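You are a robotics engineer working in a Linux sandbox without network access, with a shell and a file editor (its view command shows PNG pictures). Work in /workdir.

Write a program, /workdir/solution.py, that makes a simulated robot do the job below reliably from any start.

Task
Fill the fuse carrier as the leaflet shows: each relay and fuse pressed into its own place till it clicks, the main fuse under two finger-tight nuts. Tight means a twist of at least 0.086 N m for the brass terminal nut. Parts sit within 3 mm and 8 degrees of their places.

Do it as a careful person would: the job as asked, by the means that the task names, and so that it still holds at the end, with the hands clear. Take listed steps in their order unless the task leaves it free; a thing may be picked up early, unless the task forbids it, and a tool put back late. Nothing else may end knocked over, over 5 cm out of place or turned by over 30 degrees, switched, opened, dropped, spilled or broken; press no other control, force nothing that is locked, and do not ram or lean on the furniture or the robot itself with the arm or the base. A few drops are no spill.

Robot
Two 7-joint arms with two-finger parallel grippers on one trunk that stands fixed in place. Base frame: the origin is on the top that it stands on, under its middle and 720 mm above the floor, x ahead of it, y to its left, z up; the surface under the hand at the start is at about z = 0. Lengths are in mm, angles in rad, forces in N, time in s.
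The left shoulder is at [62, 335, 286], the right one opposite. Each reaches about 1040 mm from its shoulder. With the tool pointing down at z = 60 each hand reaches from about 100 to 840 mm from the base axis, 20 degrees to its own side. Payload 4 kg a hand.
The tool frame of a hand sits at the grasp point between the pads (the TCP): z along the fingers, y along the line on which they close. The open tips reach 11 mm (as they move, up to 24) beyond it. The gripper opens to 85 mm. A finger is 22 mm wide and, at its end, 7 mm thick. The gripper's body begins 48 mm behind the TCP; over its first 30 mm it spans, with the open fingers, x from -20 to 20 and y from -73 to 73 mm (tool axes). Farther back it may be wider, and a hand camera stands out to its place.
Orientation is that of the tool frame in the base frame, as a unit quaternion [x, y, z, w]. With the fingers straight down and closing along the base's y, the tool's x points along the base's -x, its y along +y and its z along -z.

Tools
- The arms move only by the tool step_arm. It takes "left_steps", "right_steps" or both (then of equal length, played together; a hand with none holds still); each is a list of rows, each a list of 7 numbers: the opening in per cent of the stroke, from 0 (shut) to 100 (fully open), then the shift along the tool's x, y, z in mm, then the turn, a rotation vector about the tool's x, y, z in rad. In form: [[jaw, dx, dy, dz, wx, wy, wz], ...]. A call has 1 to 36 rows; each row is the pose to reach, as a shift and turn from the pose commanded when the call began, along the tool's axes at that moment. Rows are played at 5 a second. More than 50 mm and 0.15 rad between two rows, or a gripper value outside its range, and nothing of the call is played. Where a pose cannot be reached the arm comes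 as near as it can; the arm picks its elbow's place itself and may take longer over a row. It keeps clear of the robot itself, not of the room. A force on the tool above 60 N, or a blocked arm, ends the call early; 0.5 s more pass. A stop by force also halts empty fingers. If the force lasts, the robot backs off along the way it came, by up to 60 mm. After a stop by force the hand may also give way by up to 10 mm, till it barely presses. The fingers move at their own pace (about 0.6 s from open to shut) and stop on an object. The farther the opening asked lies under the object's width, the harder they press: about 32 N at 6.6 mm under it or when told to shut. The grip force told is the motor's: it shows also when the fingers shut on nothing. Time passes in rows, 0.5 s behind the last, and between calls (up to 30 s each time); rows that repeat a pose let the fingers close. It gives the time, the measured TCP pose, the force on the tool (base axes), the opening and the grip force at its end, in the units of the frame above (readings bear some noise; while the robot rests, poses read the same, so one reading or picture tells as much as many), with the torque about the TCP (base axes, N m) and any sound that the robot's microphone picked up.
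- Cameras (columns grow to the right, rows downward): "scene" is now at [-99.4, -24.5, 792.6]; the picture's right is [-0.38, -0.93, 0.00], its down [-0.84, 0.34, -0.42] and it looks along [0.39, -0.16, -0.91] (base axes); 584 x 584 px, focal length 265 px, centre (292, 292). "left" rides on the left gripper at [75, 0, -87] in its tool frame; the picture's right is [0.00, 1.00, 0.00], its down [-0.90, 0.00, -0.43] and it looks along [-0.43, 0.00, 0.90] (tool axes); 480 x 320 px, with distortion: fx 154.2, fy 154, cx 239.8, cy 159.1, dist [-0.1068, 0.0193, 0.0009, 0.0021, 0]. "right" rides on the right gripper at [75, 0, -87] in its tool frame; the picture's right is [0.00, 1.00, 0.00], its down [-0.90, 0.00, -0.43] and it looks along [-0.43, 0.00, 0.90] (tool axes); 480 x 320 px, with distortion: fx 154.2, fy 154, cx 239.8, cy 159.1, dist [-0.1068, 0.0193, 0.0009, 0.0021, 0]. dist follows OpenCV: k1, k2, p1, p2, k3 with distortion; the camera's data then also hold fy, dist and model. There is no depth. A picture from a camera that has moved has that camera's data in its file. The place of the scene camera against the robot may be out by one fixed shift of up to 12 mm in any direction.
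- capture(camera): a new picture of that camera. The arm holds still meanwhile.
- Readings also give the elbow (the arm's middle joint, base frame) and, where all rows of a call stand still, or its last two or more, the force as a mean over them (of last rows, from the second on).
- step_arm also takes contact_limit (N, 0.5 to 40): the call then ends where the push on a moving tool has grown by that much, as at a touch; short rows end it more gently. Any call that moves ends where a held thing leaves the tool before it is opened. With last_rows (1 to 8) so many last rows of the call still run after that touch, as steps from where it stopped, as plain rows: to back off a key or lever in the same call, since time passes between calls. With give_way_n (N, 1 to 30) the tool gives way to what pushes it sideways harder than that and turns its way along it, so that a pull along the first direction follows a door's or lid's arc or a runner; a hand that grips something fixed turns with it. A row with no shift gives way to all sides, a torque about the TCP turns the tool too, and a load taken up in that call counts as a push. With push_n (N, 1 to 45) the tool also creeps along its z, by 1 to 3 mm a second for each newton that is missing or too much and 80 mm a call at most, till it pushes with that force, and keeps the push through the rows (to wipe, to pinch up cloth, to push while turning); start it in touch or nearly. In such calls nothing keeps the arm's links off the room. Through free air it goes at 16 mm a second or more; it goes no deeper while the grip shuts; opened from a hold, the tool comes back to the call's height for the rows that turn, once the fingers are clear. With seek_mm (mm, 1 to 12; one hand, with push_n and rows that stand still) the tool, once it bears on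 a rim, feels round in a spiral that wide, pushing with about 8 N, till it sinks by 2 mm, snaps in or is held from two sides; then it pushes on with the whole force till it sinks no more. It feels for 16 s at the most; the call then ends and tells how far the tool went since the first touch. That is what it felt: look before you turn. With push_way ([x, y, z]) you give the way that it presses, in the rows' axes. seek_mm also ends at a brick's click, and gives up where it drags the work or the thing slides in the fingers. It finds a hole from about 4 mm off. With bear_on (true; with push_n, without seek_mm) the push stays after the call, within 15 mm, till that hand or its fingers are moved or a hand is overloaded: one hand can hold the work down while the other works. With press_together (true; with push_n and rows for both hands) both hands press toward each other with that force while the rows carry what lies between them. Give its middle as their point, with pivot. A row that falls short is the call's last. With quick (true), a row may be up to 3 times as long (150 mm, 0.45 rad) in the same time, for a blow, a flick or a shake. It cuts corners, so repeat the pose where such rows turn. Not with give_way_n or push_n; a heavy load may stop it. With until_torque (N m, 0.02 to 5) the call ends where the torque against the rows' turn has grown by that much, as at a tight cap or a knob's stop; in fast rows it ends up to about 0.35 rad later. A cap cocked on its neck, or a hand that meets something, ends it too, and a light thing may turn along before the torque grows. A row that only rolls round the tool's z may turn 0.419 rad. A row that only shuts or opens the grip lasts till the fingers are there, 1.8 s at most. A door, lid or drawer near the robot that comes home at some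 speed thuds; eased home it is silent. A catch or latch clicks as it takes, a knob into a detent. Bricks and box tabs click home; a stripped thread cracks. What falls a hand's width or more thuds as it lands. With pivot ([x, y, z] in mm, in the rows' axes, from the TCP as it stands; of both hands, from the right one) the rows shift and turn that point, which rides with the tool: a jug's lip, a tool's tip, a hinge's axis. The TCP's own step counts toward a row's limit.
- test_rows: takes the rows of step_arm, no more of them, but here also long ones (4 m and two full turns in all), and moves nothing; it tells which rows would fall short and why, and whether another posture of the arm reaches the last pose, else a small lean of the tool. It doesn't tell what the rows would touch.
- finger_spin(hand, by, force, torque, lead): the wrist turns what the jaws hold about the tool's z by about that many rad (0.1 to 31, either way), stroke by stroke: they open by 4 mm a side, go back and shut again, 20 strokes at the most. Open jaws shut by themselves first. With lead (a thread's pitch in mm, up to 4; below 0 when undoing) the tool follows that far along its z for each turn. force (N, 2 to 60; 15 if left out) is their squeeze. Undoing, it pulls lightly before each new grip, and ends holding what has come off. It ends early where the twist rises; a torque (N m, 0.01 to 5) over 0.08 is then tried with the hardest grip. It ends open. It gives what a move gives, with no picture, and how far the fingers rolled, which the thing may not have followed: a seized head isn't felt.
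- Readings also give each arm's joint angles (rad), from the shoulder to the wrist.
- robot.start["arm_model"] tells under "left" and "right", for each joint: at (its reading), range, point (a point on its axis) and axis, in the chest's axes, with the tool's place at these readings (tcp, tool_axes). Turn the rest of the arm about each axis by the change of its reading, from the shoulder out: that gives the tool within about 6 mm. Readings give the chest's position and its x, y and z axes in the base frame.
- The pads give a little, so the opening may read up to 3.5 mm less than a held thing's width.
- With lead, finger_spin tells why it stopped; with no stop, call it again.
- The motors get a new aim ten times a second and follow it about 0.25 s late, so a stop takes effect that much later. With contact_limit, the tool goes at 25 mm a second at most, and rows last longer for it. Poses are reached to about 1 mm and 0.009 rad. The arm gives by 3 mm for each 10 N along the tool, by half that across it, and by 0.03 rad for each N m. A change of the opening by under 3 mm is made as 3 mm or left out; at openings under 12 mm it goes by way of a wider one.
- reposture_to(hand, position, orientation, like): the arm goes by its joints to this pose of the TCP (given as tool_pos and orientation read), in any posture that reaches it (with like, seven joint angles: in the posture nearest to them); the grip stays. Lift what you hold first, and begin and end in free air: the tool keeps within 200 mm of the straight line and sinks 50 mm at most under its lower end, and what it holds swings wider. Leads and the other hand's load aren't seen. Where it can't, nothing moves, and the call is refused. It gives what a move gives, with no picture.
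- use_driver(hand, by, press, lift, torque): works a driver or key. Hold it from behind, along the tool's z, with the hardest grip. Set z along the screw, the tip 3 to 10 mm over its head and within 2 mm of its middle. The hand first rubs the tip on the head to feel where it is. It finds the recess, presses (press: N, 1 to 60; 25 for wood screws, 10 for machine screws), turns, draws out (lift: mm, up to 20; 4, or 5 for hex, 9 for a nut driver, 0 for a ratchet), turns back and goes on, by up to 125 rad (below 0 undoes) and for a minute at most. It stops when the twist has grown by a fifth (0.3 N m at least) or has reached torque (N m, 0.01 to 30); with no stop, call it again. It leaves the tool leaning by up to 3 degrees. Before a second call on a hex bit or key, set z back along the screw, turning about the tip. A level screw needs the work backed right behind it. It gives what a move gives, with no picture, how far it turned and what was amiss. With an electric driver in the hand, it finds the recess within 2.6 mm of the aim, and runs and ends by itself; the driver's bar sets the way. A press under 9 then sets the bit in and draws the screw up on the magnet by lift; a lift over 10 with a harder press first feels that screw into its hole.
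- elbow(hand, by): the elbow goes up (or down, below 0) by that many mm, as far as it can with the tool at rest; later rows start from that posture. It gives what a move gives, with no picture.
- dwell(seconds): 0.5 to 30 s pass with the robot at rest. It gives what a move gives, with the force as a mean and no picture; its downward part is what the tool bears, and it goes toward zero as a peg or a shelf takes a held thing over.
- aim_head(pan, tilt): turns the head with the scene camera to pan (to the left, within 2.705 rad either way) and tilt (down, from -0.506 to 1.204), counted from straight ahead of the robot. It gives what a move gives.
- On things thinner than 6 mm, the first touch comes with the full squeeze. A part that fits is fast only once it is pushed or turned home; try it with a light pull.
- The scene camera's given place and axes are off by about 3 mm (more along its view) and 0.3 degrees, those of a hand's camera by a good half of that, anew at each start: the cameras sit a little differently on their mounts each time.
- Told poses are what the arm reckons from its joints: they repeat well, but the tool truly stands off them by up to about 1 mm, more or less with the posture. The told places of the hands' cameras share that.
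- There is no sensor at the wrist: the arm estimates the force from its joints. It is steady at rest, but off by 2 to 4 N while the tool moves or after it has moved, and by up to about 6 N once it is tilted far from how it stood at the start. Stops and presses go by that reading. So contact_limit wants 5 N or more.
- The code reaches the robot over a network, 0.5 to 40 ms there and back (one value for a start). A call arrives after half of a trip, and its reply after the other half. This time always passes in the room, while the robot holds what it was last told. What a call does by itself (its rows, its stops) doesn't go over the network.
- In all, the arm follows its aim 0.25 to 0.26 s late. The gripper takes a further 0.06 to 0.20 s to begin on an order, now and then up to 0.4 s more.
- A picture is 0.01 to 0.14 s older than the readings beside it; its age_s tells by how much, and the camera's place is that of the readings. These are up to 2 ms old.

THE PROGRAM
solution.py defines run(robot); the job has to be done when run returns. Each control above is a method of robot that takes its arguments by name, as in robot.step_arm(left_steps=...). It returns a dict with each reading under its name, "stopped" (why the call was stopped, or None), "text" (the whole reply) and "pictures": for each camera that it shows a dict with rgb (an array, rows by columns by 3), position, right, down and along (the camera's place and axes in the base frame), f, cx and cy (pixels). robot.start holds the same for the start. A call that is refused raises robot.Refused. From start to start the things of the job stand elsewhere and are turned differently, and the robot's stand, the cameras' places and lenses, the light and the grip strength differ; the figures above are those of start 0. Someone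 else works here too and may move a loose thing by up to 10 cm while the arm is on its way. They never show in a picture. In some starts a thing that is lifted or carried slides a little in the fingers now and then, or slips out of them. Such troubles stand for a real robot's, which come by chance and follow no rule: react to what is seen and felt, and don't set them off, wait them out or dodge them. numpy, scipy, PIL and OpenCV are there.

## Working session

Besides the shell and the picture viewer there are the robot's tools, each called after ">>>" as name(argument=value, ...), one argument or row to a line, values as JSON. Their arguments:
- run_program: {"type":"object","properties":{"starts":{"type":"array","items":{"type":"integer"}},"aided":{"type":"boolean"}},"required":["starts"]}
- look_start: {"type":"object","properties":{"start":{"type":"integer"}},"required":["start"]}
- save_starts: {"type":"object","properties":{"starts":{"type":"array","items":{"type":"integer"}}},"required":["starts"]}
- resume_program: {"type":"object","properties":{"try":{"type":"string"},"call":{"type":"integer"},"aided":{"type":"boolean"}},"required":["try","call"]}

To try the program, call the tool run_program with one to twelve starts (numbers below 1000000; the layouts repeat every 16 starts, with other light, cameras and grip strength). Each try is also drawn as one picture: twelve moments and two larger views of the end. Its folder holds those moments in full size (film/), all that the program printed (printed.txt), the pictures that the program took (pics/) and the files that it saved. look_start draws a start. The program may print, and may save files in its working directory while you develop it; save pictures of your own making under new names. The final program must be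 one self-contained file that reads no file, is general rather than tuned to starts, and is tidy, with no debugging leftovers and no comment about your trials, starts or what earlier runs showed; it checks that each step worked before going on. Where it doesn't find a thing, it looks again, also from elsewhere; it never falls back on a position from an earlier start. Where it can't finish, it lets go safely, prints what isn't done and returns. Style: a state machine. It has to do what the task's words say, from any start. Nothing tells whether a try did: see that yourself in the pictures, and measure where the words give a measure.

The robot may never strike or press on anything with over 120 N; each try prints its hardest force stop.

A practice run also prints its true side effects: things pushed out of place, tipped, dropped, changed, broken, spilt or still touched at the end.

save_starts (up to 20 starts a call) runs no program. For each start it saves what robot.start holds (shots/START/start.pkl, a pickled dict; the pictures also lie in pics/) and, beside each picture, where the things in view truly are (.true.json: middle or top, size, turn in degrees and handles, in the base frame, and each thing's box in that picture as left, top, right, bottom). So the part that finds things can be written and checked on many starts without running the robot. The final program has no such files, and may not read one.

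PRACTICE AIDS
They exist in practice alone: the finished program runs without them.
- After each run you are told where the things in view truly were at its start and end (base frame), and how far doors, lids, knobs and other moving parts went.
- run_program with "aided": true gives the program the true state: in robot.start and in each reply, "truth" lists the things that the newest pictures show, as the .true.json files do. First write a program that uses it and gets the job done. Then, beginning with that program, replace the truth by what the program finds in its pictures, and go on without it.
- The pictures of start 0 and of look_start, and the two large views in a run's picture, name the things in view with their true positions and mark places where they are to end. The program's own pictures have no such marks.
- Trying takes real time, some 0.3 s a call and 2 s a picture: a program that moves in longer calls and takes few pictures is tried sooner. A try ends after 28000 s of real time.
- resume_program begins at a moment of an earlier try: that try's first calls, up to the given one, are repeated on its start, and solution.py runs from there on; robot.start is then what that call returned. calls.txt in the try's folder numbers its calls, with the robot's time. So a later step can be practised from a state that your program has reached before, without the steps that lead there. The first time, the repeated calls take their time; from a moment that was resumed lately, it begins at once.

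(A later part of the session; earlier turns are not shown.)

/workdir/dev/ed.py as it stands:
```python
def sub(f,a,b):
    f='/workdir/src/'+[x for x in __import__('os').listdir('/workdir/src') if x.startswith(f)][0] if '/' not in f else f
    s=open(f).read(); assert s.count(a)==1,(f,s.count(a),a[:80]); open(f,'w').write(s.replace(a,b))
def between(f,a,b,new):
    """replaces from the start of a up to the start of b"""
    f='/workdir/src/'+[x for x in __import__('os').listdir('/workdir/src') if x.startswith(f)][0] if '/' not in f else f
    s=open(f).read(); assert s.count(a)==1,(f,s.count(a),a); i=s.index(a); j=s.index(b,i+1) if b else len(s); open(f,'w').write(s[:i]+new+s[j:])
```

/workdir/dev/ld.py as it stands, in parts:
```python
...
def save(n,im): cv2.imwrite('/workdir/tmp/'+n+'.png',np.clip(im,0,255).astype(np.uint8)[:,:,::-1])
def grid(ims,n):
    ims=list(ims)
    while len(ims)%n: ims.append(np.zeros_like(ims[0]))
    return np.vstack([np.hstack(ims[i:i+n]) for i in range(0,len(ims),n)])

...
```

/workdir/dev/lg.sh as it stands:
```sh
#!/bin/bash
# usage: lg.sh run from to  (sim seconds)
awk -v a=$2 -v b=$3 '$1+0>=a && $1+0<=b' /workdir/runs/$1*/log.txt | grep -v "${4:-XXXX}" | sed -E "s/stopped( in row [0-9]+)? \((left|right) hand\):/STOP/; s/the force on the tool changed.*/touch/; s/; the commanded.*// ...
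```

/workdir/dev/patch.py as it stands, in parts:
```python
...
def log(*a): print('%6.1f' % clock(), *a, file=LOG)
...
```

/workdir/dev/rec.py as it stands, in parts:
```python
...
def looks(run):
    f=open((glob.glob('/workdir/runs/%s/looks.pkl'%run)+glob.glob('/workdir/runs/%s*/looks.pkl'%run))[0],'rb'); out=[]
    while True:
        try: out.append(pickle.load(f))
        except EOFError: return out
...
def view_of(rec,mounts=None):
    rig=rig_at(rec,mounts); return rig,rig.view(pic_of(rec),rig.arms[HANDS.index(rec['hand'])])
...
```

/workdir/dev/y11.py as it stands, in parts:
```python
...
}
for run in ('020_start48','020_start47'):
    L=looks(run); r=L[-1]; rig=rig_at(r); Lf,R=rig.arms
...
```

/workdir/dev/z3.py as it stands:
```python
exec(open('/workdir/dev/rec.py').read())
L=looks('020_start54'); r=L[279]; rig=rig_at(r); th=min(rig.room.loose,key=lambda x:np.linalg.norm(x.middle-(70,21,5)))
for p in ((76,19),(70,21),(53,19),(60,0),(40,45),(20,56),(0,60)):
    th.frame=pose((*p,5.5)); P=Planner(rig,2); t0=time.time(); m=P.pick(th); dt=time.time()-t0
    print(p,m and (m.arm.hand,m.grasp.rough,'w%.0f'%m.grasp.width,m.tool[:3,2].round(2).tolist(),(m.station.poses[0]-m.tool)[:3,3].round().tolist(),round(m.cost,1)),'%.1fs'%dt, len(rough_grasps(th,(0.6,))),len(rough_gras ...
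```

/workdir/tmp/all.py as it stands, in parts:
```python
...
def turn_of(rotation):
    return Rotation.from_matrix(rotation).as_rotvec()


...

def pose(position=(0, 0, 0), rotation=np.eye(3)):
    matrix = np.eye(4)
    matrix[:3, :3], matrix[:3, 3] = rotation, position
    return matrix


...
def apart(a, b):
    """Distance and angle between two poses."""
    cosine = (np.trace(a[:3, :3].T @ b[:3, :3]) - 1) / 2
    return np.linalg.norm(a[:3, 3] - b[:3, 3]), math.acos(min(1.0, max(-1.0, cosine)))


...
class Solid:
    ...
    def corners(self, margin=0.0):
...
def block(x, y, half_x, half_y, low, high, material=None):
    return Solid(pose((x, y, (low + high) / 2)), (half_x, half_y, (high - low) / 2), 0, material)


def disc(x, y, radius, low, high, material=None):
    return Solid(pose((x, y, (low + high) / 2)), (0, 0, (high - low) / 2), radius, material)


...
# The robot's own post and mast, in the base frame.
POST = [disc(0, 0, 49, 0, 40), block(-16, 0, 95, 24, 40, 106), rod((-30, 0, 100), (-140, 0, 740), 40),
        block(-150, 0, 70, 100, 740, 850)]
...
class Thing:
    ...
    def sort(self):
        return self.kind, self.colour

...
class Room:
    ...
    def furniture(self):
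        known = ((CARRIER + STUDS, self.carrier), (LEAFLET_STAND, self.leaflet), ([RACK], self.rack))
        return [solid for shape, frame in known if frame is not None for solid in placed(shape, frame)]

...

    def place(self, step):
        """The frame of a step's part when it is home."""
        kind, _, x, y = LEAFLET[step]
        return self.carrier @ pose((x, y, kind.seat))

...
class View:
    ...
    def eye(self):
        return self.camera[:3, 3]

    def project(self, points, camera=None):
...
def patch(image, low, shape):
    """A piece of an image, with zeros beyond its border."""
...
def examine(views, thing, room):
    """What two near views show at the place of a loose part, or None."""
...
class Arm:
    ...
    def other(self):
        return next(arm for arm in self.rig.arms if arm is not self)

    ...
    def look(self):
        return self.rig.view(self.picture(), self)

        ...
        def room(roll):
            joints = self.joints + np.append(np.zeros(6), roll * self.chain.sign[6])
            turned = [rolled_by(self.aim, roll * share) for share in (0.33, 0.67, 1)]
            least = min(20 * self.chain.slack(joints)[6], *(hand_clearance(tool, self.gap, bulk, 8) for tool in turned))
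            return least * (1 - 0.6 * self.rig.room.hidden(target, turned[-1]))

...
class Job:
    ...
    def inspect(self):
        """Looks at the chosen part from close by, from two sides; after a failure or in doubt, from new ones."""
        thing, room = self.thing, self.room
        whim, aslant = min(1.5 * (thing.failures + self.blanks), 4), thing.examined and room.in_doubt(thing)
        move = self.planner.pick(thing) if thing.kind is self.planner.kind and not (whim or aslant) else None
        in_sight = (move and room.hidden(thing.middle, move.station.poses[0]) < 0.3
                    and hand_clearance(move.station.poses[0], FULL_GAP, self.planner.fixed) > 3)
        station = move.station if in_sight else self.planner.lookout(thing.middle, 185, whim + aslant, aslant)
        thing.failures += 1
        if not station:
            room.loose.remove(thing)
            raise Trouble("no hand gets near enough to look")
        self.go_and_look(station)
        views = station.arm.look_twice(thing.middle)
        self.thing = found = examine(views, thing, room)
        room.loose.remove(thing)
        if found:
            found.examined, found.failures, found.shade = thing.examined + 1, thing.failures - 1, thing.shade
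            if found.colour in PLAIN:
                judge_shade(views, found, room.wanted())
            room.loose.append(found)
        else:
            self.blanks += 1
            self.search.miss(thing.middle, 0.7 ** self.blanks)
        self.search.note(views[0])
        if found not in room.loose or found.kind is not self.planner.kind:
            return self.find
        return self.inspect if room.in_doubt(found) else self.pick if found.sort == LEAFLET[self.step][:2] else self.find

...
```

View /workdir/tmp/a.png

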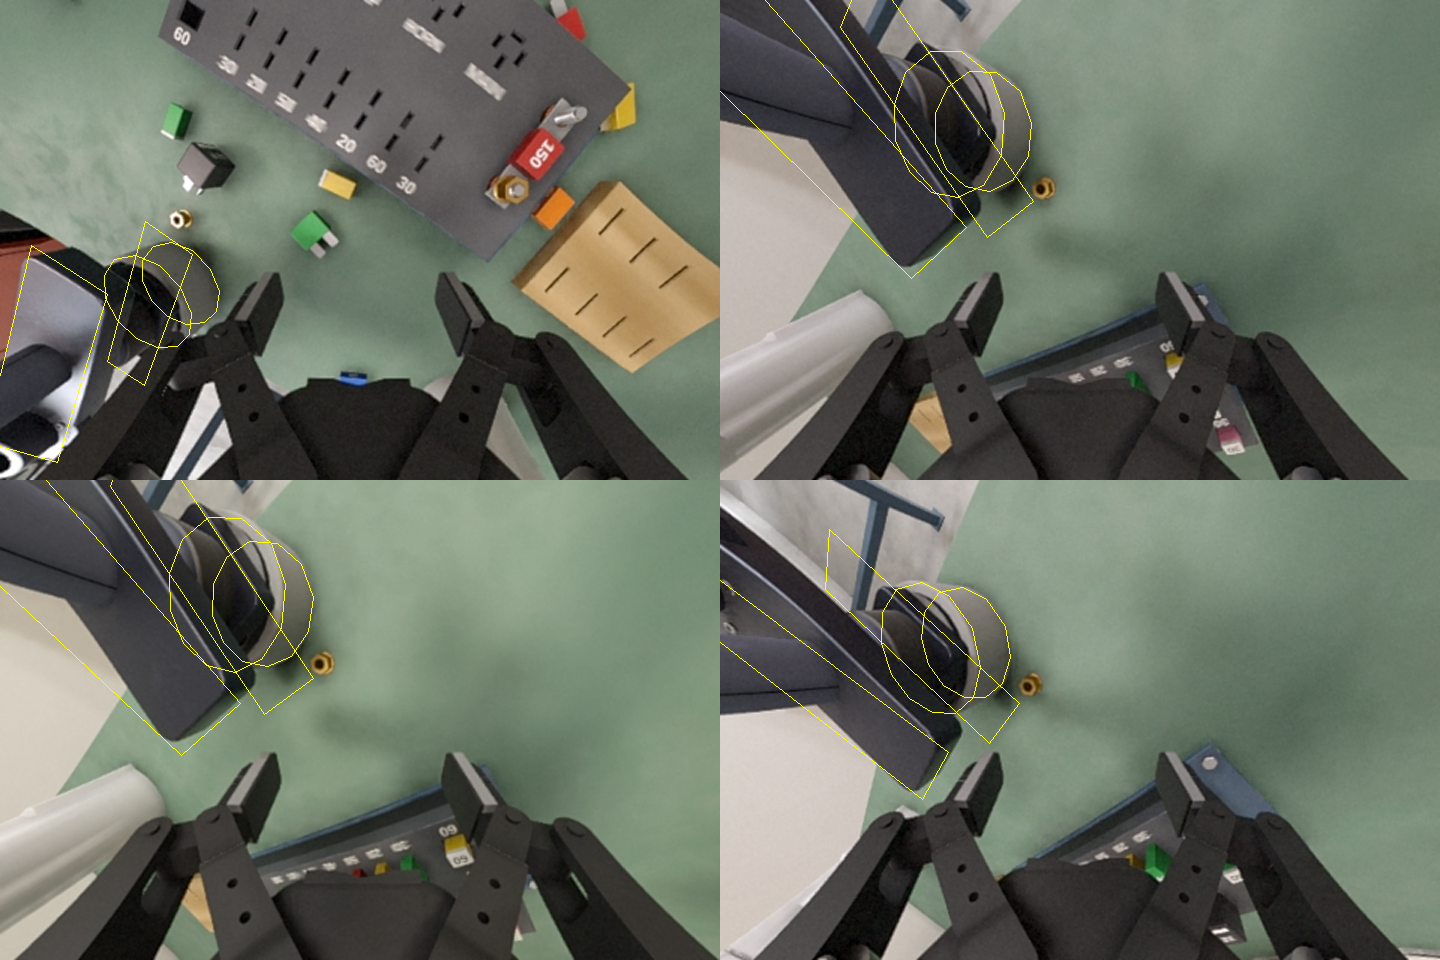

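```bash
cd /workdir && cat > dev/z4.py <<'EOF'
exec(open('/workdir/dev/rec.py').read())
cands=[]
for run in ('020_start54','020_start43','020_start48','020_start52'):
    for r in looks(run):
        p=r['picture']; eye=np.array(p['position']); al=np.array(p['along']); d=np.array([30,0,60])-eye
        if d@al/np.linalg.norm(d)>0.72 and np.linalg.norm(d)<330 and eye[2]<190: cands.append((eye[2]+0.3*np.linalg.norm(d),r))
cands.sort(key=lambda c:c[0]); ims=[]
M=[disc(0,0,49,0,40),disc(0,0,47,40,72),block(-16,0,95,24,72,106)]
for _,r in cands[:24:2]:
    rig,v=view_of(r); n=150;k=2.4; c=v.project(np.array([30,0,55.])).round().astype(int)-n//2
    im=patch(v.rgb,c,np.array((n,n))); im=cv2.resize(255*(im/255)**.55,None,fx=k,fy=k,interpolation=cv2.INTER_CUBIC).clip(0,255).astype(np.uint8)
    for s in M:
        cc=s.corners(); m=len(cc)//2
        for ring in (cc[:m],cc[m:]):
            pts=np.vstack([np.linspace(a,b,8) for a,b in zip(ring,np.roll(ring,-1,0))]); p=((v.project(pts)+.5-c)*k-.5).round().astype(np.int32)
            for q in p[::2]: cv2.circle(im,tuple(map(int,q)),1,(255,255,0),-1)
    cv2.putText(im,str(v.eye.round()),(2,12),0,.45,(255,0,0),1); ims.append(im)
save('a',grid(ims,4))
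EOF
python3 dev/z4.py
```

```text
(no output)
```

View /workdir/tmp/a.png

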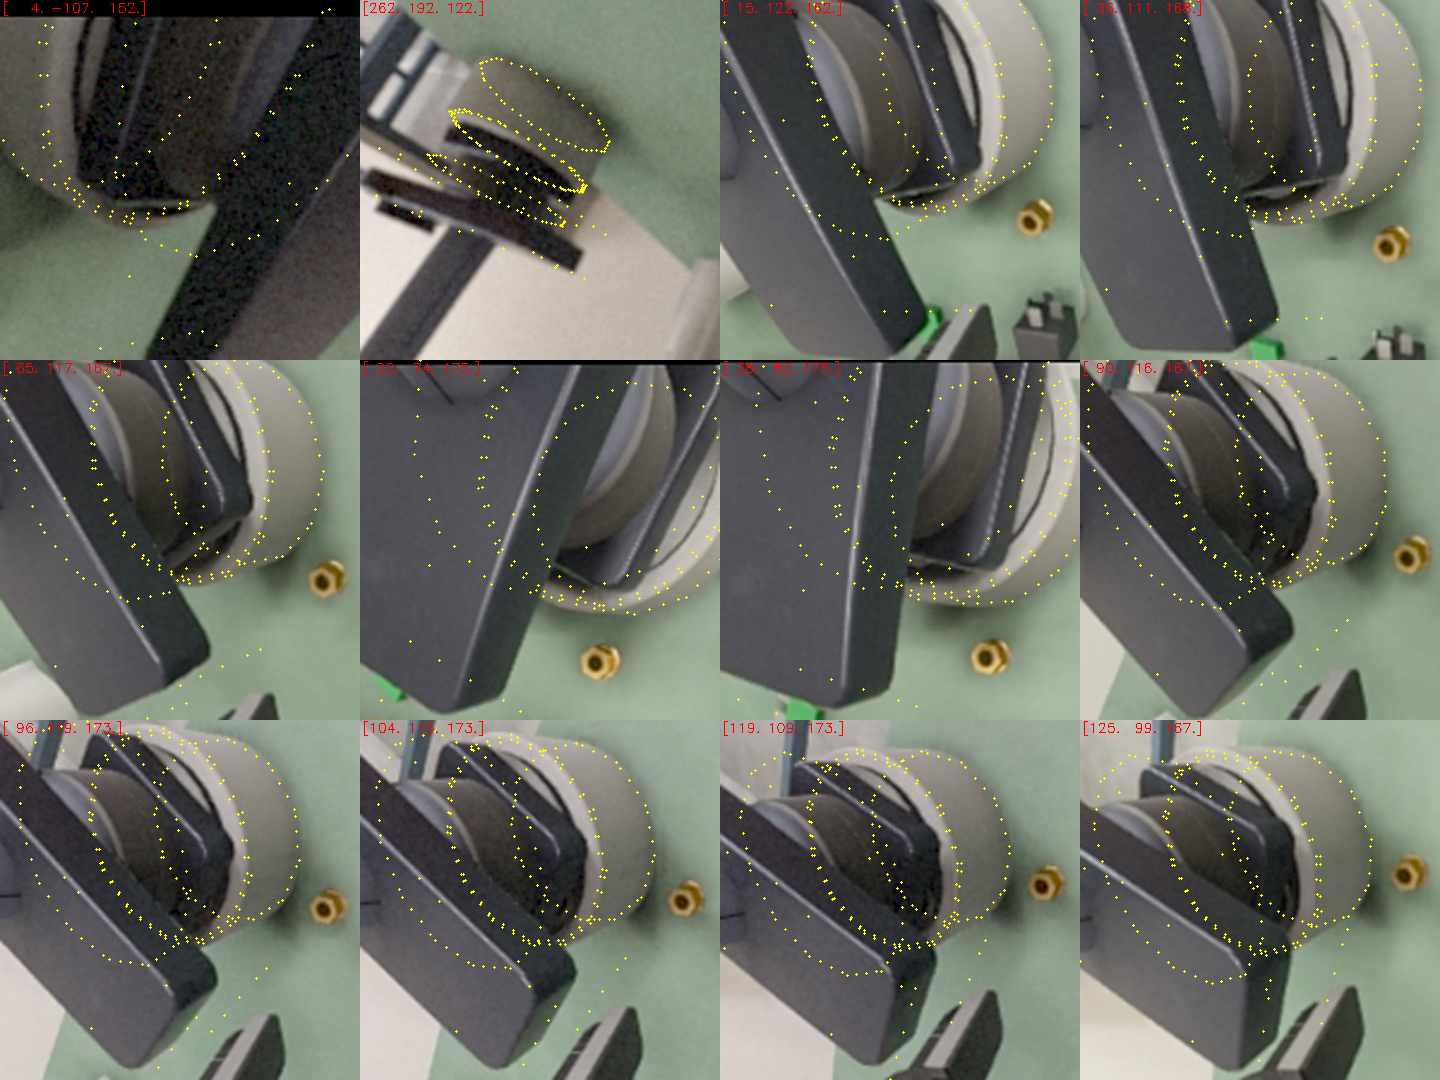

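```bash
cd /workdir && cat > tmp/e.py <<'EOF'
exec(open('dev/ed.py').read())
sub('15','disc(0, 0, 49, 0, 40), block(-16, 0, 95, 24, 40, 106)','disc(0, 0, 49, 0, 80), block(-16, 0, 95, 24, 76, 106)')
EOF
python3 tmp/e.py; python3 dev/z3.py; cat runs/020_start50/printed.txt | cut -c1-150; W=210 dev/lg.sh 020_start50 0 9999 | grep -E "TROUBLE|STATE (drag|park)|examine orange" | cut -c1-190
```

```text
(76, 19) ('left', False, 'w17', [-0.63, 0.0, -0.78], [44.0, 0.0, 54.0], np.float64(20.8)) 3.2s 144 132
(70, 21) ('left', False, 'w17', [-0.63, 0.0, -0.78], [44.0, 0.0, 54.0], np.float64(20.8)) 2.8s 144 132
(53, 19) None 3.1s 144 132
(60, 0) ('left', True, 'w11', [-0.56, 0.0, -0.83], [40.0, 0.0, 58.0], np.float64(21.6)) 4.8s 144 132
(40, 45) ('right', True, 'w14', [-0.15, -0.26, -0.96], [10.0, 18.0, 67.0], np.float64(21.8)) 3.8s 144 132
(20, 56) ('right', True, 'w14', [-0.0, -0.3, -0.96], [0.0, 0.0, 70.0], np.float64(21.7)) 3.9s 144 132
(0, 60) ('right', True, 'w11', [0.28, -0.49, -0.83], [0.0, 0.0, 70.0], np.float64(22.8)) 4.7s 144 132
orange blade fuse for (-35, 12): there is no room to take it
orange blade fuse for (-35, 12): the fingers shut at 23 mm, not at 43
orange blade fuse for (-35, 12): the fingers shut at 23 mm, not at 36
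orange blade fuse for (-35, 12): there is no room to take it
yellow blade fuse for (-35, -11): the right arm finds no free way
The carrier is filled.
1391.9 examine orange blade fuse [372.7 -137. 4.5] -> orange blade fuse m1.04 at [372.1 -136. 4.5] z[-0.44, 0.9, 0.0] | err [0.1 2. -0.5] yaw 117.0 tilt 90
1391.9 STATE drag step 13 cpu 87
1391.9 TROUBLE there is no room to take it
1402.9 examine orange blade fuse [372.1 -136. 4.5] -> orange blade fuse m0.96 at [366.3 -126.8 10.8] z[0.46, -0.86, -0.22] | err [-5.7 11.2 5.8] yaw 117.0 tilt 90 WRONG
1419.7 TROUBLE the fingers shut at 23 mm, not at 43
1433.9 examine orange blade fuse [376.9 -142.9 17.1] -> None
1440.2 examine orange blade fuse [376.9 -142.9 17.1] -> None
1450.7 examine orange blade fuse [370.7 -133.6 17.1] -> None
1458.3 examine orange blade fuse [370.7 -133.6 17.1] -> orange blade fuse m0.90 at [371.2 -124.3 5.2] z[-0.0, -1.0, -0.0] | err [0.2 13.7 0.2] yaw -90.0 tilt 90 WRONG
1475.6 TROUBLE the fingers shut at 23 mm, not at 36
1483.4 examine orange blade fuse [371.2 -124.3 5.2] -> orange blade fuse m1.02 at [368.5 -138.4 5.7] z[-0.12, 0.99, -0.05] | err [-0.5 0.6 0.7] yaw -83.0 tilt 90
1483.4 STATE drag step 13 cpu 104
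1483.4 TROUBLE there is no room to take it
1493.4 examine orange blade fuse [368.5 -138.4 5.7] -> None
1499.0 examine orange blade fuse [364.6 -123.9 4.5] -> None
1507.6 examine orange blade fuse [364.6 -123.9 4.5] -> None
1513.1 examine orange blade fuse [366.3 -126.8 10.8] -> orange blade fuse m1.04 at [368.3 -137.4 4.5] z[-0.1, 1.0, 0.0] | err [-0.7 1.6 -0.5] yaw -83.0 tilt 90
1513.1 STATE drag step 13 cpu 109
1536.3 examine orange blade fuse [407.2 -176.3 4.5] -> orange blade fuse m1.04 at [406.8 -176.5 4.5] z[-0.11, 0.99, 0.0] | err [-0.2 0.5 -0.5] yaw -84.0 tilt 90
1536.3 STATE drag step 13 cpu 109
1554.8 examine orange blade fuse [434.5 -188. 4.5] -> orange blade fuse m1.05 at [434.7 -188.8 4.5] z[-0.1, 1.0, 0.0] | err [-0.3 0.2 -0.5] yaw -84.0 tilt 90
1644.7 TROUBLE the right arm finds no free way
1781.7 STATE park step 16 left cpu 132
```

```bash
cd /workdir && cat > dev/z5.py <<'EOF'
# usage: z5.py run look...  -> whole pictures with the furniture drawn in
import sys
exec(open('/workdir/dev/rec.py').read())
L=looks(sys.argv[1]); ims=[]
for n in map(int,sys.argv[2:]):
    rig,v=view_of(L[n]); im=np.clip(255*(v.rgb/255)**0.7,0,255).astype(np.uint8); im=cv2.resize(im,None,fx=1.5,fy=1.5,interpolation=cv2.INTER_CUBIC)
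    for s in rig.room.furniture():
        cc=s.corners(); m=len(cc)//2
        for ring in (cc[:m],cc[m:]):
            pts=np.vstack([np.linspace(a,b,12) for a,b in zip(ring,np.roll(ring,-1,0))]); p=((v.project(pts)+.5)*1.5-.5).round().astype(np.int32)
            for q in p[::2]: cv2.circle(im,tuple(map(int,q)),1,(255,255,0),-1)
    cv2.putText(im,'%d %s'%(n,v.eye.round()),(2,12),0,.45,(255,0,0),1); ims.append(im)
print(rig.room.carrier[:3,3],rig.room.leaflet[:3,3],turn_of(rig.room.leaflet[:3,:3]).round(2).tolist(),rig.room.rack[:3,3])
save('a',grid(ims,2))
EOF
python3 dev/z5.py 020_start50 124 125 126 127;  W=210 dev/lg.sh 020_start50 1600 1660 | grep -v "STATE find\|STATE recover\| look " | cut -c1-170 | tail -22
```

```text
[272.6 -73.4  42. ] [ 501.6 -159.9    0. ] [0.0, 0.0, -0.04] [ 257.  -343.4   18. ]
1632.7 #913 s l 13 cl8 [132.6 -208.6 27.8] gap 43.2 F [0.9 -0.6 0.6] j7 1.33
1634.0 #914 s l 3 [132.6 -208.6 27.9] gap 29.3 F [0.8 -0.8 1. ] j7 1.33
1635.4 #915 s l 4 cl12 [132.9 -208.5 43.1] gap 29.3 F [-0.7 -0.3 -1.6] j7 1.32
1636.7 #916 s l 4 [132.7 -208.1 98. ] gap 29.3 F [0.7 -0.7 -1.6] j7 1.26
1636.7 STATE carry step 14 left cpu 118
1636.7 grasp w 29.2 tip [0. 0.3 -5.6] z [0.0, 1.0, -0.1] y [1.0, -0.0, 0.0] False
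1636.7 STATE hand_over step 14 left cpu 119
1639.2 #917 R l 0 [134.5 -69.2 165.3] gap 29.3 F [2.6 -1.7 -1.1] j7 1.14 span 0.46 off 0.05 dt 2.5
1641.6 #918 R l 0 [274.6 156.8 111.5] gap 29.3 F [1.5 -2.8 -0.5] j7 0.64 span 0.62 off 0.02 dt 2.4
1643.8 #919 R l 0 [239.8 290. 90.7] gap 29.3 F [1.8 -2.1 1.1] j7 0.20 span 0.54 off 0.04 dt 2.2
1644.7 #920 s r 2 [484.6 -257.4 215.5] gap 42.9 F [-0.3 4.5 -1.3] j7 -0.39
1644.7 TROUBLE the right arm finds no free way
1644.7 STATE carry step 14 left cpu 119
1644.7 grasp w 29.3 tip [0. 0.3 -5.6] z [0.0, 1.0, -0.1] y [1.0, -0.0, 0.0] False
1644.7 STATE hand_over step 14 left cpu 119
1646.5 #921 R r 0 [472.3 -452.5 237.7] gap 42.9 F [1. 4.3 -1.3] j7 -0.38 span 0.25 off 0.03 dt 1.8
1648.6 #922 R l 0 [474.5 151.5 136.9] gap 29.3 F [2.7 -0.4 -0.3] j7 0.01 span 0.43 off 0.01 dt 2.1
1652.2 #923 R l 0 [368.5 -203.4 125.8] gap 29.3 F [1.1 -1.1 -0.1] j7 -0.71 span 0.98 off 0.04 dt 3.6
1654.7 #924 R l 0 [354.2 -254. 108.3] gap 29.3 F [1.2 -0.4 0. ] j7 -1.23 span 0.65 off 0.00 dt 2.5
1655.6 #925 s r 2 [471.6 -451.6 237.8] gap 42.9 F [0.4 4.4 -1.9] j7 -0.38
1657.1 #926 R r 0 [374. -352.4 151.7] gap 42.9 F [1. 3. -2.2] j7 -0.28 span 0.32 off 0.01 dt 1.5
1657.1 grip moved [-0. 0. 0.] turned [-0. -0.1 -0. ] yellow blade fuse m1.01 at [361.8 -270.4 93.1] z[0.09, -0.76, 0.65] | err [0.8 1.6 -0.9] yaw 117.0 tilt 49 x[-0.95, -
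```

View /workdir/tmp/a.png

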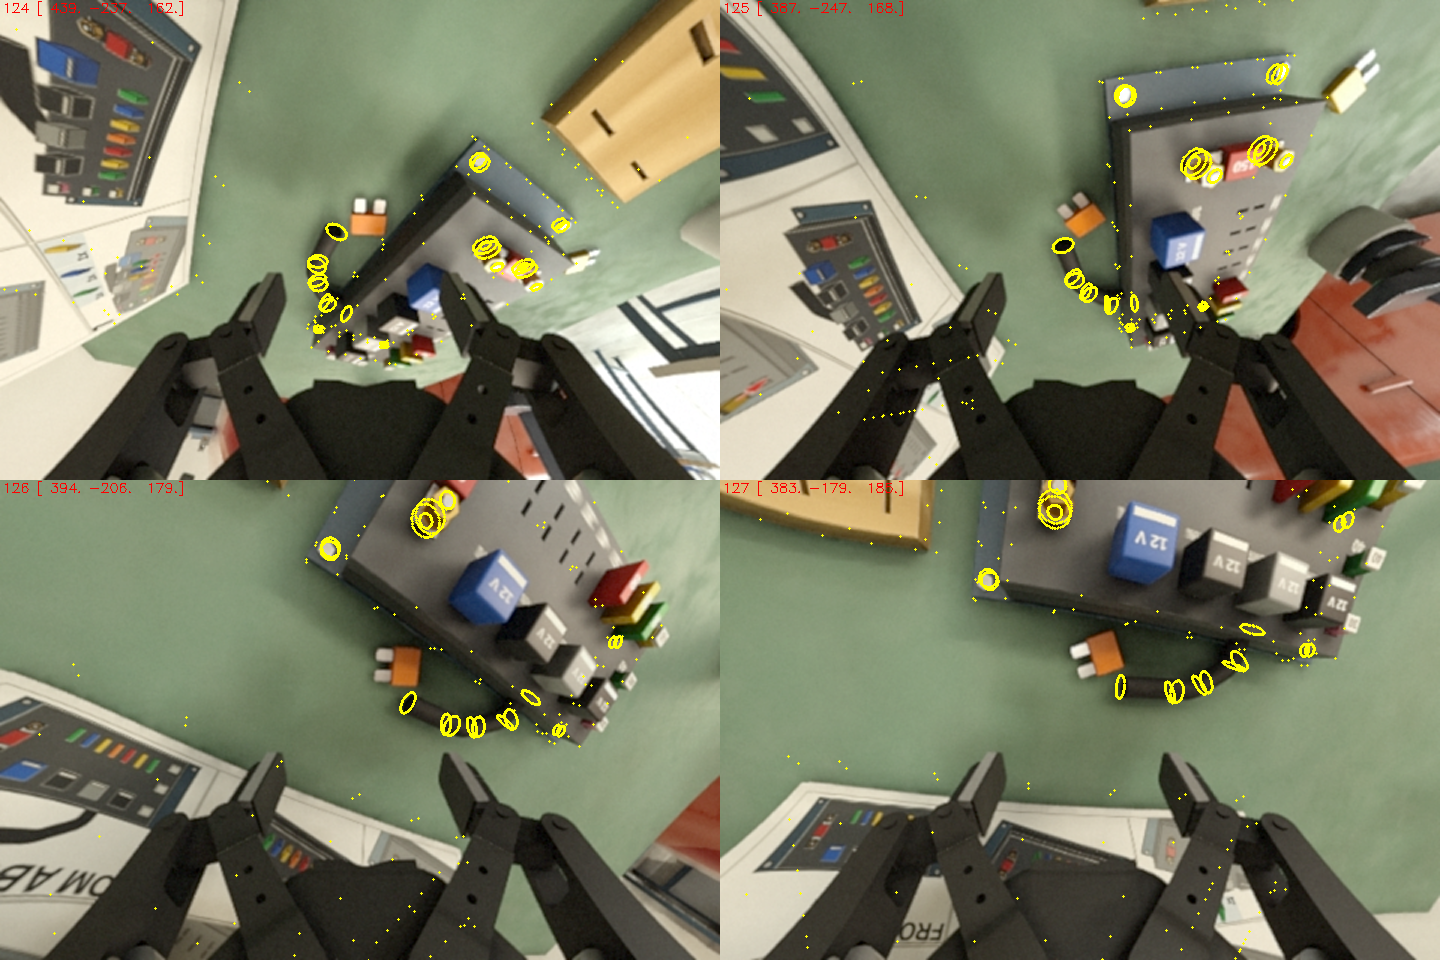

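```bash
cd /workdir && cat > tmp/e.py <<'EOF'
exec(open('dev/ed.py').read())
sub('25','''    def place(self, step):''','''    def forget_doubles(self, thing):
        """Drops the entries close to a part that may well be other sightings of it."""
        self.loose = [other for other in self.loose
                      if other is thing or thing.sort not in other.others or apart(other.frame, thing.frame)[0] > 30]

    def place(self, step):''')
sub('60','''        self.thing = found = examine(views, thing, room)
''','''        room.forget_doubles(thing)
        self.thing = found = examine(views, thing, room)
''')
EOF
python3 tmp/e.py; for r in 49 53; do W=200 dev/lg.sh 020_start$r 0 9999 | grep -v " R [lr] \|STATE find\|STATE recover\| look " | grep -B9 -A14 "no click" | cut -c1-200; echo; done | grep -v "STATE carry\|carrier \["
```

```text
 556.3 grip moved [0. 0. -0.] turned [-0. -0. -0.] black relay m0.88 at [262.7 151.8 134.3] z[0.0, -0.0, 1.0] | err [-2.3 -0.2 -0.7] yaw -90.0 tilt 8 x[1.0, -0.0, -0.0]
 558.0 #297 s r 4 [260.4 151. 87.1] gap 28.0 F [1. -0.4 0.5] j7 1.31
 559.1 #298 s r 3 [260.1 152.1 88.3] gap 28.0 F [1.5 -0.4 0.3] j7 1.31
 560.2 #299 s r 3 [260.2 151.1 87.1] gap 28.0 F [1.3 -0.6 1.2] j7 1.31
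 560.2 STATE press_home step 3 right cpu 24
 561.7 #300 s r 11 cl6 [260.5 151. 82.6] gap 28.0 F [1. -1.6 2.1] j7 1.30 STOP touch
 568.2 #301 s r 10 push_n: 32.0, seek_mm: 4 [256.1 152.1 72.5] gap 28.0 F [2.2 -0.5 0.2] j7 1.25 went: [-4.5, 1.0, -10.0] STOP it sank and bears again, or is held from two sides
 570.8 #302 s r 10 push_n: 32.0 [256.1 152.3 72.2] gap 28.0 F [-2.2 -11.7 33.2] j7 1.25
 570.8 TROUBLE no click, 1 mm over the seat
 571.7 #303 s r 2 [257.2 151.9 72.6] gap 28.0 F [-2.6 2.6 -7.3] j7 1.30
 573.2 #304 s r 5 [263. 152. 160.6] gap 28.0 F [-0.8 -0.4 0. ] j7 1.41
 573.2 grasp w 28.0 tip [1.7 0. -1.6] z [0.15, 0.0, -0.99] y [0.0, 1.0, 0.0] False
 573.2 STATE line_up step 3 right cpu 24
 573.2 grasp w 28.0 tip [1.7 0. -1.6] z [0.15, 0.0, -0.99] y [0.0, 1.0, 0.0] False
 575.1 #306 s r 3 [260.6 151.4 156.1] gap 28.0 F [-0.8 -0.1 0.3] j7 1.40
 575.1 grip moved [-2.6 0. -1.2] turned [0. -9.7 0. ] black relay m0.88 at [264.9 151.4 135.7] z[-0.17, 0.0, 0.99] | err [-0.1 0.4 0.7] yaw -90.0 tilt 7 x[0.99, 0.0, 0.17]
 575.1 grasp w 28.0 tip [-1.3 0. -3. ] z [-0.02, 0.0, -1.0] y [0.0, 1.0, 0.0] False
 575.1 STATE park step 3 right cpu 24
 582.4 #309 s r 13 cl6 [379.1 -59.8 40. ] gap 28.0 F [-0.7 -1.7 2.9] j7 1.93 STOP touch
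 583.7 #310 s r 3 [379.1 -59.8 40. ] gap 39.5 F [-0.4 -1.6 2.4] j7 1.93
--
 757.6 grip moved [0. 0. 0.] turned [0. 0. 0.] black relay m0.91 at [262.7 62.1 134.9] z[0.0, -0.0, 1.0] | err [-2.3 0.1 -1.1] yaw -90.0 tilt 8 x[1.0, -0.0, -0.0]
 759.2 #422 s r 4 [260.6 61.1 88.4] gap 28.0 F [1.3 -0.9 0.7] j7 1.18
 760.4 #423 s r 3 [261.3 62.5 88. ] gap 28.0 F [0.7 -0.4 1. ] j7 1.18
 761.5 #424 s r 3 [261.4 61.6 88.1] gap 28.0 F [0.9 -0.1 1.1] j7 1.18
 761.5 STATE press_home step 5 right cpu 37
 763.2 #425 s r 11 cl6 [261.7 61.2 82.5] gap 28.0 F [0.3 -0.6 2.6] j7 1.17 STOP touch
 769.6 #426 s r 10 push_n: 32.0, seek_mm: 4 [257.4 62.2 72.5] gap 28.0 F [0.5 -1.4 1.9] j7 1.12 went: [-4.4, 1.0, -10.1] STOP it sank and bears again, or is held from two sides
 772.1 #427 s r 10 push_n: 32.0 [257.4 62.3 72.2] gap 28.0 F [-2. -9.1 30.5] j7 1.12
 772.1 TROUBLE no click, -0 mm over the seat
 773.0 #428 s r 2 [258.5 62.1 73.6] gap 28.0 F [-2.1 3.4 -7.5] j7 1.17
 774.6 #429 s r 5 [262.6 61.7 164.5] gap 28.0 F [-0.5 -0.8 -0.3] j7 1.31
 774.6 grasp w 28.0 tip [2.1 -0. -0.9] z [0.14, -0.0, -0.99] y [-0.0, 1.0, -0.0] False
 774.6 STATE line_up step 5 right cpu 37
 774.6 grasp w 28.0 tip [2.1 -0. -0.9] z [0.14, -0.0, -0.99] y [-0.0, 1.0, -0.0] False
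 776.5 #431 s r 3 [260.9 61.5 157.6] gap 28.0 F [-0.2 -0.4 1.4] j7 1.29
 776.5 grip moved [-0. -0. 0.] turned [-0. 0. 0.] black relay m0.91 at [262.2 61.5 134.9] z[-0.0, 0.0, 1.0] | err [-1.8 0.5 -2.1] yaw -90.0 tilt 8 x[1.0, -0.0, 0.0]
 778.0 #433 s r 4 [261. 61.9 88.6] gap 28.0 F [0.1 -1.3 1.7] j7 1.17
 779.2 #434 s r 3 [261.9 62.3 87.7] gap 28.0 F [-0.1 -1.4 2.1] j7 1.17
 780.3 #435 s r 3 [260.9 62.1 88.4] gap 28.0 F [-0.1 -1.7 1.6] j7 1.17
 780.3 STATE press_home step 5 right cpu 37
 782.0 #436 s r 11 cl6 [261. 62.4 82.2] gap 28.0 F [-0.1 -1.4 1.5] j7 1.16 STOP touch
 787.3 #437 s r 10 push_n: 32.0, seek_mm: 4 [258.1 61.8 72.1] gap 28.0 F [0. -0.9 1.4] j7 1.13 went: [-3.0, -0.5, -10.1] STOP it sank and bears again, or is held from two sides
 789.9 #438 s r 10 push_n: 32.0 [258. 62.1 71.9] gap 28.0 F [-2.4 -9. 32.1] j7 1.12
 789.9 TROUBLE no click, -0 mm over the seat
 790.8 #439 s r 2 [259.3 62.1 80.5] gap 28.0 F [-2.9 -1.8 1.5] j7 1.16
 792.3 #440 s r 5 [262.8 61.6 157.5] gap 28.0 F [0.2 -1.6 0.1] j7 1.30
 792.3 grasp w 28.0 tip [2.1 -0. -0.9] z [0.14, -0.0, -0.99] y [-0.0, 1.0, -0.0] False
 792.3 STATE park step 5 right cpu 37
 798.5 #442 s r 13 cl6 [378.4 -60.1 40.3] gap 28.0 F [-1.3 -1.9 1.5] j7 1.52
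 799.8 #443 s r 3 [378.4 -60.1 40.3] gap 39.5 F [-1.4 -2. 1.4] j7 1.52
 801.1 #444 s r 4 [378.5 -60. 111.5] gap 40.0 F [0. -0.9 0.6] j7 1.70
 801.1 STATE inspect step 5 cpu 38
 807.5 #447 s r 3 [379.4 -60.4 109.3] gap 85.2 F [-0.8 -2.1 0.2] j7 0.84
 809.9 #449 s r 9 [379.8 -59.9 109.4] gap 85.2 F [-0.3 -1. 1.7] j7 0.27
 809.9 examine black relay [379.7 -60.1 17.6] -> black relay m0.76 at [384. -61.4 18.5] z[0.0, 0.0, 1.0] | err [1. -0.4 -0.5] yaw -90.0 tilt 0
 809.9 STATE pick step 5 cpu 38
 811.7 #451 s r 2 [379.8 -59.9 109.5] gap 42.0 F [-0.3 -0.8 1.8] j7 0.27

1750.4 grasp w 29.2 tip [0. 2.1 7.2] z [0.0, 0.06, -1.0] y [1.0, -0.0, 0.0] False
1753.5 #914 s l 3 [237.8 -306.9 162.2] gap 29.2 F [1.8 -0.8 1. ] j7 -2.61
1753.5 grip moved [0. 0. 0.] turned [0. -0. -0.] blue blade fuse m1.00 at [237.8 -307.6 131.3] z[-0.0, -0.0, 1.0] | err [-0.2 -1.6 -0.7] yaw -90.0 tilt 9 x[1.0, 0.0, 0.0]
1754.9 #916 s l 4 [237.9 -307.7 94.9] gap 29.2 F [2.5 1. 0.1] j7 -2.57
1754.9 STATE press_home step 15 left cpu 128
1756.6 #917 s l 12 cl6 [238. -307.7 89.7] gap 29.2 F [2.1 0.4 2.9] j7 -2.57 STOP touch
1773.7 #918 s l 10 push_n: 32.0, seek_mm: 4 [234.7 -310.2 84.3] gap 28.9 F [6.3 -1.5 9.4] j7 -2.60 went: [-3.5, -2.6, -5.5]
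1776.2 #919 s l 10 push_n: 32.0 [233.3 -314.8 67. ] gap 29.2 F [4.8 -3.5 27.6] j7 -2.59
1776.2 TROUBLE no click, -10 mm over the seat
1777.3 #920 s l 3 [233.5 -308. 78.2] gap 29.2 F [1.2 -13.4 -0.9] j7 -2.57
1778.8 #921 s l 5 [241.3 -302.3 160.7] gap 29.2 F [2.5 0.5 1.4] j7 -2.64
1778.8 grasp w 29.2 tip [0. 2.1 7.2] z [0.0, 0.06, -1.0] y [1.0, -0.0, 0.0] False
1778.8 STATE park step 15 left cpu 128
1791.8 #923 s l 13 cl6 [289.9 0.8 47. ] gap 29.2 F [2.6 2.7 2.6] j7 -1.97
1793.1 #924 s l 3 [289.9 0.8 47. ] gap 41.7 F [2.6 2.8 2.5] j7 -1.97
1794.4 #925 s l 4 [290.1 1.3 118.3] gap 41.7 F [0.5 0.7 2.8] j7 -2.07
1794.4 STATE inspect step 15 cpu 133
1798.1 #927 s l 3 [289.8 0.4 106.9] gap 85.0 F [1.8 1.5 0.6] j7 -1.94
1800.5 #929 s l 9 [289.7 -0.2 107.2] gap 85.0 F [0.4 1. 1.1] j7 -1.40
1800.5 examine blue blade fuse [289.9 0.1 16.1] -> blue blade fuse m1.02 at [289.9 26.9 4.5] z[0.03, -1.0, 0.0] | err [0.9 -1.1 -0.5] yaw -12.0 tilt 90
1800.5 STATE pick step 15 cpu 135
1802.1 #931 s r 2 [247.7 -677.1 303.8] gap 42.9 F [0.6 2.6 1.4] j7 -2.44
```

```bash
cd /workdir && cat > dev/z6.py <<'EOF'
# all grip updates with a notable change or a notable error at line-up
import glob,re,sys
n=0
for f in sorted(glob.glob('/workdir/runs/%s*/log.txt'%sys.argv[1])):
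    st=''
    for l in open(f):
        if 'STATE' in l: st=l.split()[2]
        m=re.search(r'grip moved \[(.*?)\] turned \[(.*?)\] (.*?) m[\d.]+ at.*?z\[(.*?)\].*err \[(.*?)\] yaw (\S+) tilt (\d+)',l)
        if m:
            import numpy as np
            d,t,e=(np.array(m[i].split(),float) for i in (1,2,5)); z=float(m[4].split(',')[2]); tilt=np.degrees(np.arccos(np.clip(z,-1,1))); n+=1
            if abs(t).max()>2 or abs(d).max()>1 or (st=='line_up' and int(m[7])>3) or np.linalg.norm(e)>3: print(f.split('/')[3][9:],l.split()[0],st,m[3],'d',d,'t',t,'err',e,'tilt %.0f/%s'%(tilt,m[7]))
print(n)
EOF
python3 dev/z6.py 020 | cut -c1-150
```

```text
120 558.5 line_up black relay d [-2.1 -0.  -1.4] t [-0.  -0.6  0. ] err [-1.3  0.1  0.4] tilt 0/1
120 620.7 hand_over grey relay d [-0.8  0.  -2.9] t [ 0.  21.2  0. ] err [ 1.3 -1.5  1.3] tilt 52/50
120 689.3 hand_over grey relay d [0. 0. 0.] t [-180.    0.    0.] err [-0.4 -0.2  1.7] tilt 42/41
120 697.7 hand_over grey relay d [-0.  -0.  -0.1] t [ 0.  -0.1 90. ] err [0.8 1.  1.4] tilt 42/42
120 722.1 line_up grey relay d [ 0. -0.  0.] t [  0.1   0.  -90. ] err [-1.1 -0.   2.1] tilt 0/0
120 734.3 line_up grey relay d [0. 0. 0.] t [-0.1 -0.  90. ] err [-0.6 -0.5  2.5] tilt 0/0
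120 739.4 line_up grey relay d [1.5 0.  0.9] t [ -4.8   4.9 -89.9] err [-2.6 -0.3  1.6] tilt 8/0
120 745.4 line_up grey relay d [ 0. -0.  0.] t [ 9.8 -0.  89.5] err [-0.8  1.5  1.4] tilt 0/6
120 927.1 line_up blue relay d [ 0. -0.  0.] t [-0. -0. -0.] err [1.3 0.2 3.8] tilt 0/1
120 1066.3 hand_over green cartridge fuse d [-3.9  0.   0.8] t [  5.9  -0.  179.9] err [-0.5  0.8  0. ] tilt 166/163
120 1164.8 hand_over green cartridge fuse d [ 0.1  0.  -0.1] t [-0.1 -0.  90. ] err [-0.7 -0.8 -0.2] tilt 93/93
120 1193.8 line_up green cartridge fuse d [-1.8  0.  -0.6] t [ 0.  -7.4 -0. ] err [-0.  -0.3  1.1] tilt 8/2
120 1196.5 line_up green cartridge fuse d [ 0.  0. -0.] t [0. 0. 0.] err [-0.2 -0.6  1.2] tilt 0/5
120 1328.8 hand_over green blade fuse d [ 0.5  0.  -0.6] t [-0.  -0.3 -0. ] err [ 92.1 -41.8 101.2] tilt 59/0
120 1336.8 hand_over green blade fuse d [-0.1  0.  -0.1] t [ 0.  0. -0.] err [ 92.  -41.8 101.3] tilt 59/0
120 1614.2 line_up orange blade fuse d [ 1.5 -0.   1.7] t [ 0.  -5.7 -0. ] err [-0.1 -0.3 -0.6] tilt 8/4
120 1875.3 hand_over blue blade fuse d [-1.3  0.   2.7] t [-0.  -4.5 -0. ] err [ 0.1 -0.2  0. ] tilt 48/47
120 1963.1 line_up green blade fuse d [ 1.2 -0.   1.4] t [-0.  -5.7  0. ] err [-0.  -0.4  2. ] tilt 0/0
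120 1965.4 line_up green blade fuse d [0. 0. 0.] t [-0. -0. -0.] err [ 0.4 -0.6  1.6] tilt 0/6
39 1086.5 hand_over green blade fuse d [-0.   0.  -0.1] t [-0.  0. -0.] err [ 96.3  11.4 174.8] tilt 42/0
39 1093.2 line_up green blade fuse d [0. 0. 0.] t [-0. -0.  0.] err [  9.5 -38.   90.7] tilt 0/0
41 933.3 hand_over blue relay d [ 0.7  0.  -2.6] t [ 0.  23.5  0. ] err [ 2.1 -2.   1. ] tilt 30/48
41 988.5 hand_over blue relay d [-2.2 -0.  -1. ] t [-0.  -2.8  0. ] err [-0.7 -1.1 -0.4] tilt 90/90
41 1062.3 hand_over pink cartridge fuse d [ 0.2  0.  -0.1] t [-0.  89.8  0. ] err [ 0.8  0.5 -0.1] tilt 30/30
41 1070.4 hand_over pink cartridge fuse d [0.  0.  0.2] t [  0.2   0.  -90. ] err [ 0.8 -0.1  0.1] tilt 30/30
41 1348.3 hand_over green blade fuse d [ 0.2 -0.  -0.2] t [ 0.  -0.1 -0. ] err [-60.8  23.5  84.1] tilt 52/90
41 1356.3 hand_over green blade fuse d [ 0.  -0.   0.1] t [ 0. -0. -0.] err [-60.9  23.8  83.9] tilt 52/90
41 1369.8 line_up green blade fuse d [0. 0. 0.] t [ 0. -0.  0.] err [ 10.2 -38.6  90.1] tilt 0/0
41 1790.7 line_up blue blade fuse d [ 2.4 -0.   1.7] t [-0.  -1.7 -0. ] err [-0.2 -1.9  0.4] tilt 0/3
43 717.5 hand_over black relay d [-0.3  0.  -0.1] t [-161.2    0.    80. ] err [-0.7 -1.2 -0.2] tilt 78/78
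43 1838.8 hand_over orange blade fuse d [-0.4 -0.   2. ] t [ -0.  -32.7  -0. ] err [ 4.4  6.9 -1.7] tilt 8/27
44 984.6 hand_over pink cartridge fuse d [ 3.   0.  -1.1] t [-0.  2.  0.] err [1.6 0.3 1.3] tilt 46/45
44 1609.6 line_up yellow blade fuse d [ 0. -0.  0.] t [ 0. -0. -0.] err [-0.3  0.3  5.5] tilt 0/0
47 673.4 hand_over grey relay d [-0.1  0.  -0.1] t [ -0.6  -0.  180. ] err [-0.3 -0.5 -0. ] tilt 76/75
47 685.7 line_up grey relay d [ 0. -0.  0.] t [   0.6    0.  -180. ] err [-0.3  0.6 -0.7] tilt 0/0
48 831.5 line_up blue relay d [0. 0. 0.] t [0. 0. 0.] err [-0.9 -0.6  4.2] tilt 0/1
48 907.6 line_up pink cartridge fuse d [ 0.  0. -0.] t [-180.     0.    -0.2] err [-0.9  0.1 -1.4] tilt 180/0
48 929.2 hand_over pink cartridge fuse d [ 0.1  0.  -0.1] t [-180.    0.    1.] err [-0.3  0.6  0.1] tilt 91/91
48 1191.1 hand_over yellow blade fuse d [-0.1 -0.   2.9] t [-0.   4.4 -0. ] err [-0.7  0.8  0.5] tilt 37/36
49 553.8 line_up black relay d [1.4 0.  0.7] t [-0.   8.6 -0. ] err [-2.6 -0.4 -0.2] tilt 8/0
49 556.3 line_up black relay d [ 0.  0. -0.] t [-0. -0. -0.] err [-2.3 -0.2 -0.7] tilt 0/8
49 575.1 line_up black relay d [-2.6  0.  -1.2] t [ 0.  -9.7  0. ] err [-0.1  0.4  0.7] tilt 8/7
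49 755.0 line_up black relay d [ 2.2 -0.   1.3] t [-0.  8.  0.] err [-1.4  0.3 -0.8] tilt 8/1
49 757.6 line_up black relay d [0. 0. 0.] t [0. 0. 0.] err [-2.3  0.1 -1.1] tilt 0/8
49 776.5 line_up black relay d [-0. -0.  0.] t [-0.  0.  0.] err [-1.8  0.5 -2.1] tilt 0/8
49 1773.5 hand_over green blade fuse d [ 0. -0. -0.] t [0.  0.1 0. ] err [  63.3 -215.5   95.3] tilt 46/0
50 1025.3 line_up yellow cartridge fuse d [0. 0. 0.] t [-180.     0.    -0.2] err [-0.1  1.9 -1.1] tilt 180/0
50 1044.3 hand_over yellow cartridge fuse d [ 0.1  0.  -0.1] t [-1.8e+02 -0.0e+00 -1.0e-01] err [1.4 1.1 1.3] tilt 85/85
50 1069.7 line_up yellow cartridge fuse d [ 0.  0. -0.] t [180.   -0.    0.2] err [-0.3  0.8 -1.2] tilt 180/0
50 1087.4 hand_over yellow cartridge fuse d [ 0.   0.  -0.1] t [-180.    -0.    -0.7] err [1.2 1.7 0.7] tilt 88/87
50 1114.2 line_up yellow cartridge fuse d [-0.  0.  0.] t [-180.     0.     0.5] err [ 0.5  1.7 -0.8] tilt 180/1
50 1137.1 hand_over yellow cartridge fuse d [ 0.   0.  -0.2] t [180.   -0.   -0.2] err [0.8 0.8 0.9] tilt 88/88
50 1209.3 hand_over green blade fuse d [ 0.  -0.   0.2] t [-0.  -0.1 -0. ] err [ 87.6 -29.3  67.2] tilt 32/0
50 1217.2 hand_over green blade fuse d [0.  0.  0.1] t [-0. -0.  0.] err [ 87.8 -29.6  67.4] tilt 32/0
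50 1223.6 line_up green blade fuse d [-0. -0.  0.] t [ 0.  0. -0.] err [ 10.1 -37.7  90.2] tilt 0/1
52 1480.2 line_up orange blade fuse d [3.9 0.  1.5] t [ 0.   6.9 -0. ] err [-0.6 -2.6  0.1] tilt 8/1
52 1482.9 line_up orange blade fuse d [-1.9  0.   0.1] t [-0.  -6.3  0. ] err [-0.5 -0.8 -0.4] tilt 8/7
52 1819.8 line_up green blade fuse d [ 0.  0. -0.] t [-0.  0. -0.] err [ -0.4 -22.8  84.9] tilt 0/0
53 86.4 line_up red main fuse d [0.9 0.  0.8] t [ 0.  -6.9 -0. ] err [-0.4 -0.2 -0.9] tilt 8/0
53 88.9 line_up red main fuse d [0. 0. 0.] t [ 0.  0. -0.] err [-0.3  0.  -0.4] tilt 0/7
53 747.3 hand_over grey relay d [2.5 0.  0.2] t [-0.  -0.6  0. ] err [-0.3 -0.5  0.3] tilt 35/34
53 819.5 hand_over black relay d [ 0.1 -0.  -0.1] t [90.  -0.   0.1] err [-0.1 -0.4 -2.3] tilt 51/51
53 928.0 hand_over blue relay d [ 0.2  0.  -0.1] t [-90.    0.   -0.1] err [ 0.5 -0.7  0.2] tilt 32/31
53 1303.2 line_up green blade fuse d [ 0. -0.  0.] t [-0. -0.  0.] err [  9.9 -38.6  90.6] tilt 0/1
53 1469.3 hand_over red blade fuse d [-0.7 -0.  -2.4] t [ 0.  -3.9 -0. ] err [-0.  -1.1  0.9] tilt 26/26
53 1479.2 line_up red blade fuse d [-0.  0. -0.] t [-0. -0.  0.] err [-0.1 -1.1  1.5] tilt 0/4
53 1532.6 hand_over orange blade fuse d [ 0.   0.  -0.1] t [-0.  0. -0.] err [-0.7 -2.9  2.9] tilt 26/29
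53 1540.8 hand_over orange blade fuse d [-0.1  0.   0.1] t [-0. -0.  0.] err [-0.7 -2.9  2.9] tilt 26/29
53 1550.1 line_up orange blade fuse d [-0.  0. -0.] t [-0.  0. -0.] err [-0.2 -3.   2.9] tilt 0/6
53 1750.4 line_up blue blade fuse d [-3.1 -0.  -0.7] t [ 0.  -9.2  0. ] err [-0.5 -1.6  0.3] tilt 8/1
53 1753.5 line_up blue blade fuse d [0. 0. 0.] t [ 0. -0. -0.] err [-0.2 -1.6 -0.7] tilt 0/9
53 1867.2 line_up blue blade fuse d [3. 0. 2.] t [-0.  -0.6 -0. ] err [-0.5 -1.9  3.1] tilt 0/1
53 1943.0 line_up green blade fuse d [-0.  0.  0.] t [-0. -0.  0.] err [-0.  -0.1  3.1] tilt 0/0
54 1201.1 hand_over grey relay d [-1.1 -0.   3.6] t [0.  0.5 0. ] err [ 1.1  0.3 -0.7] tilt 74/75
54 1223.0 line_up grey relay d [-1.9 -0.  -1.3] t [-0.  0.  0.] err [-2.   0.1  0.4] tilt 0/0
54 1826.4 hand_over green blade fuse d [ 0.1  0.  -0.1] t [-0. -0. -0.] err [ 70.1 -59.  102.8] tilt 37/0
54 1843.6 line_up green blade fuse d [-0.  0.  0.] t [-0. -0. -0.] err [ 10.  -37.5  90.2] tilt 0/1
54 2225.6 line_up yellow blade fuse d [1.5 0.  1.1] t [-0.  -1.1  0. ] err [-0.  -0.2 -0.5] tilt 0/3
579
```

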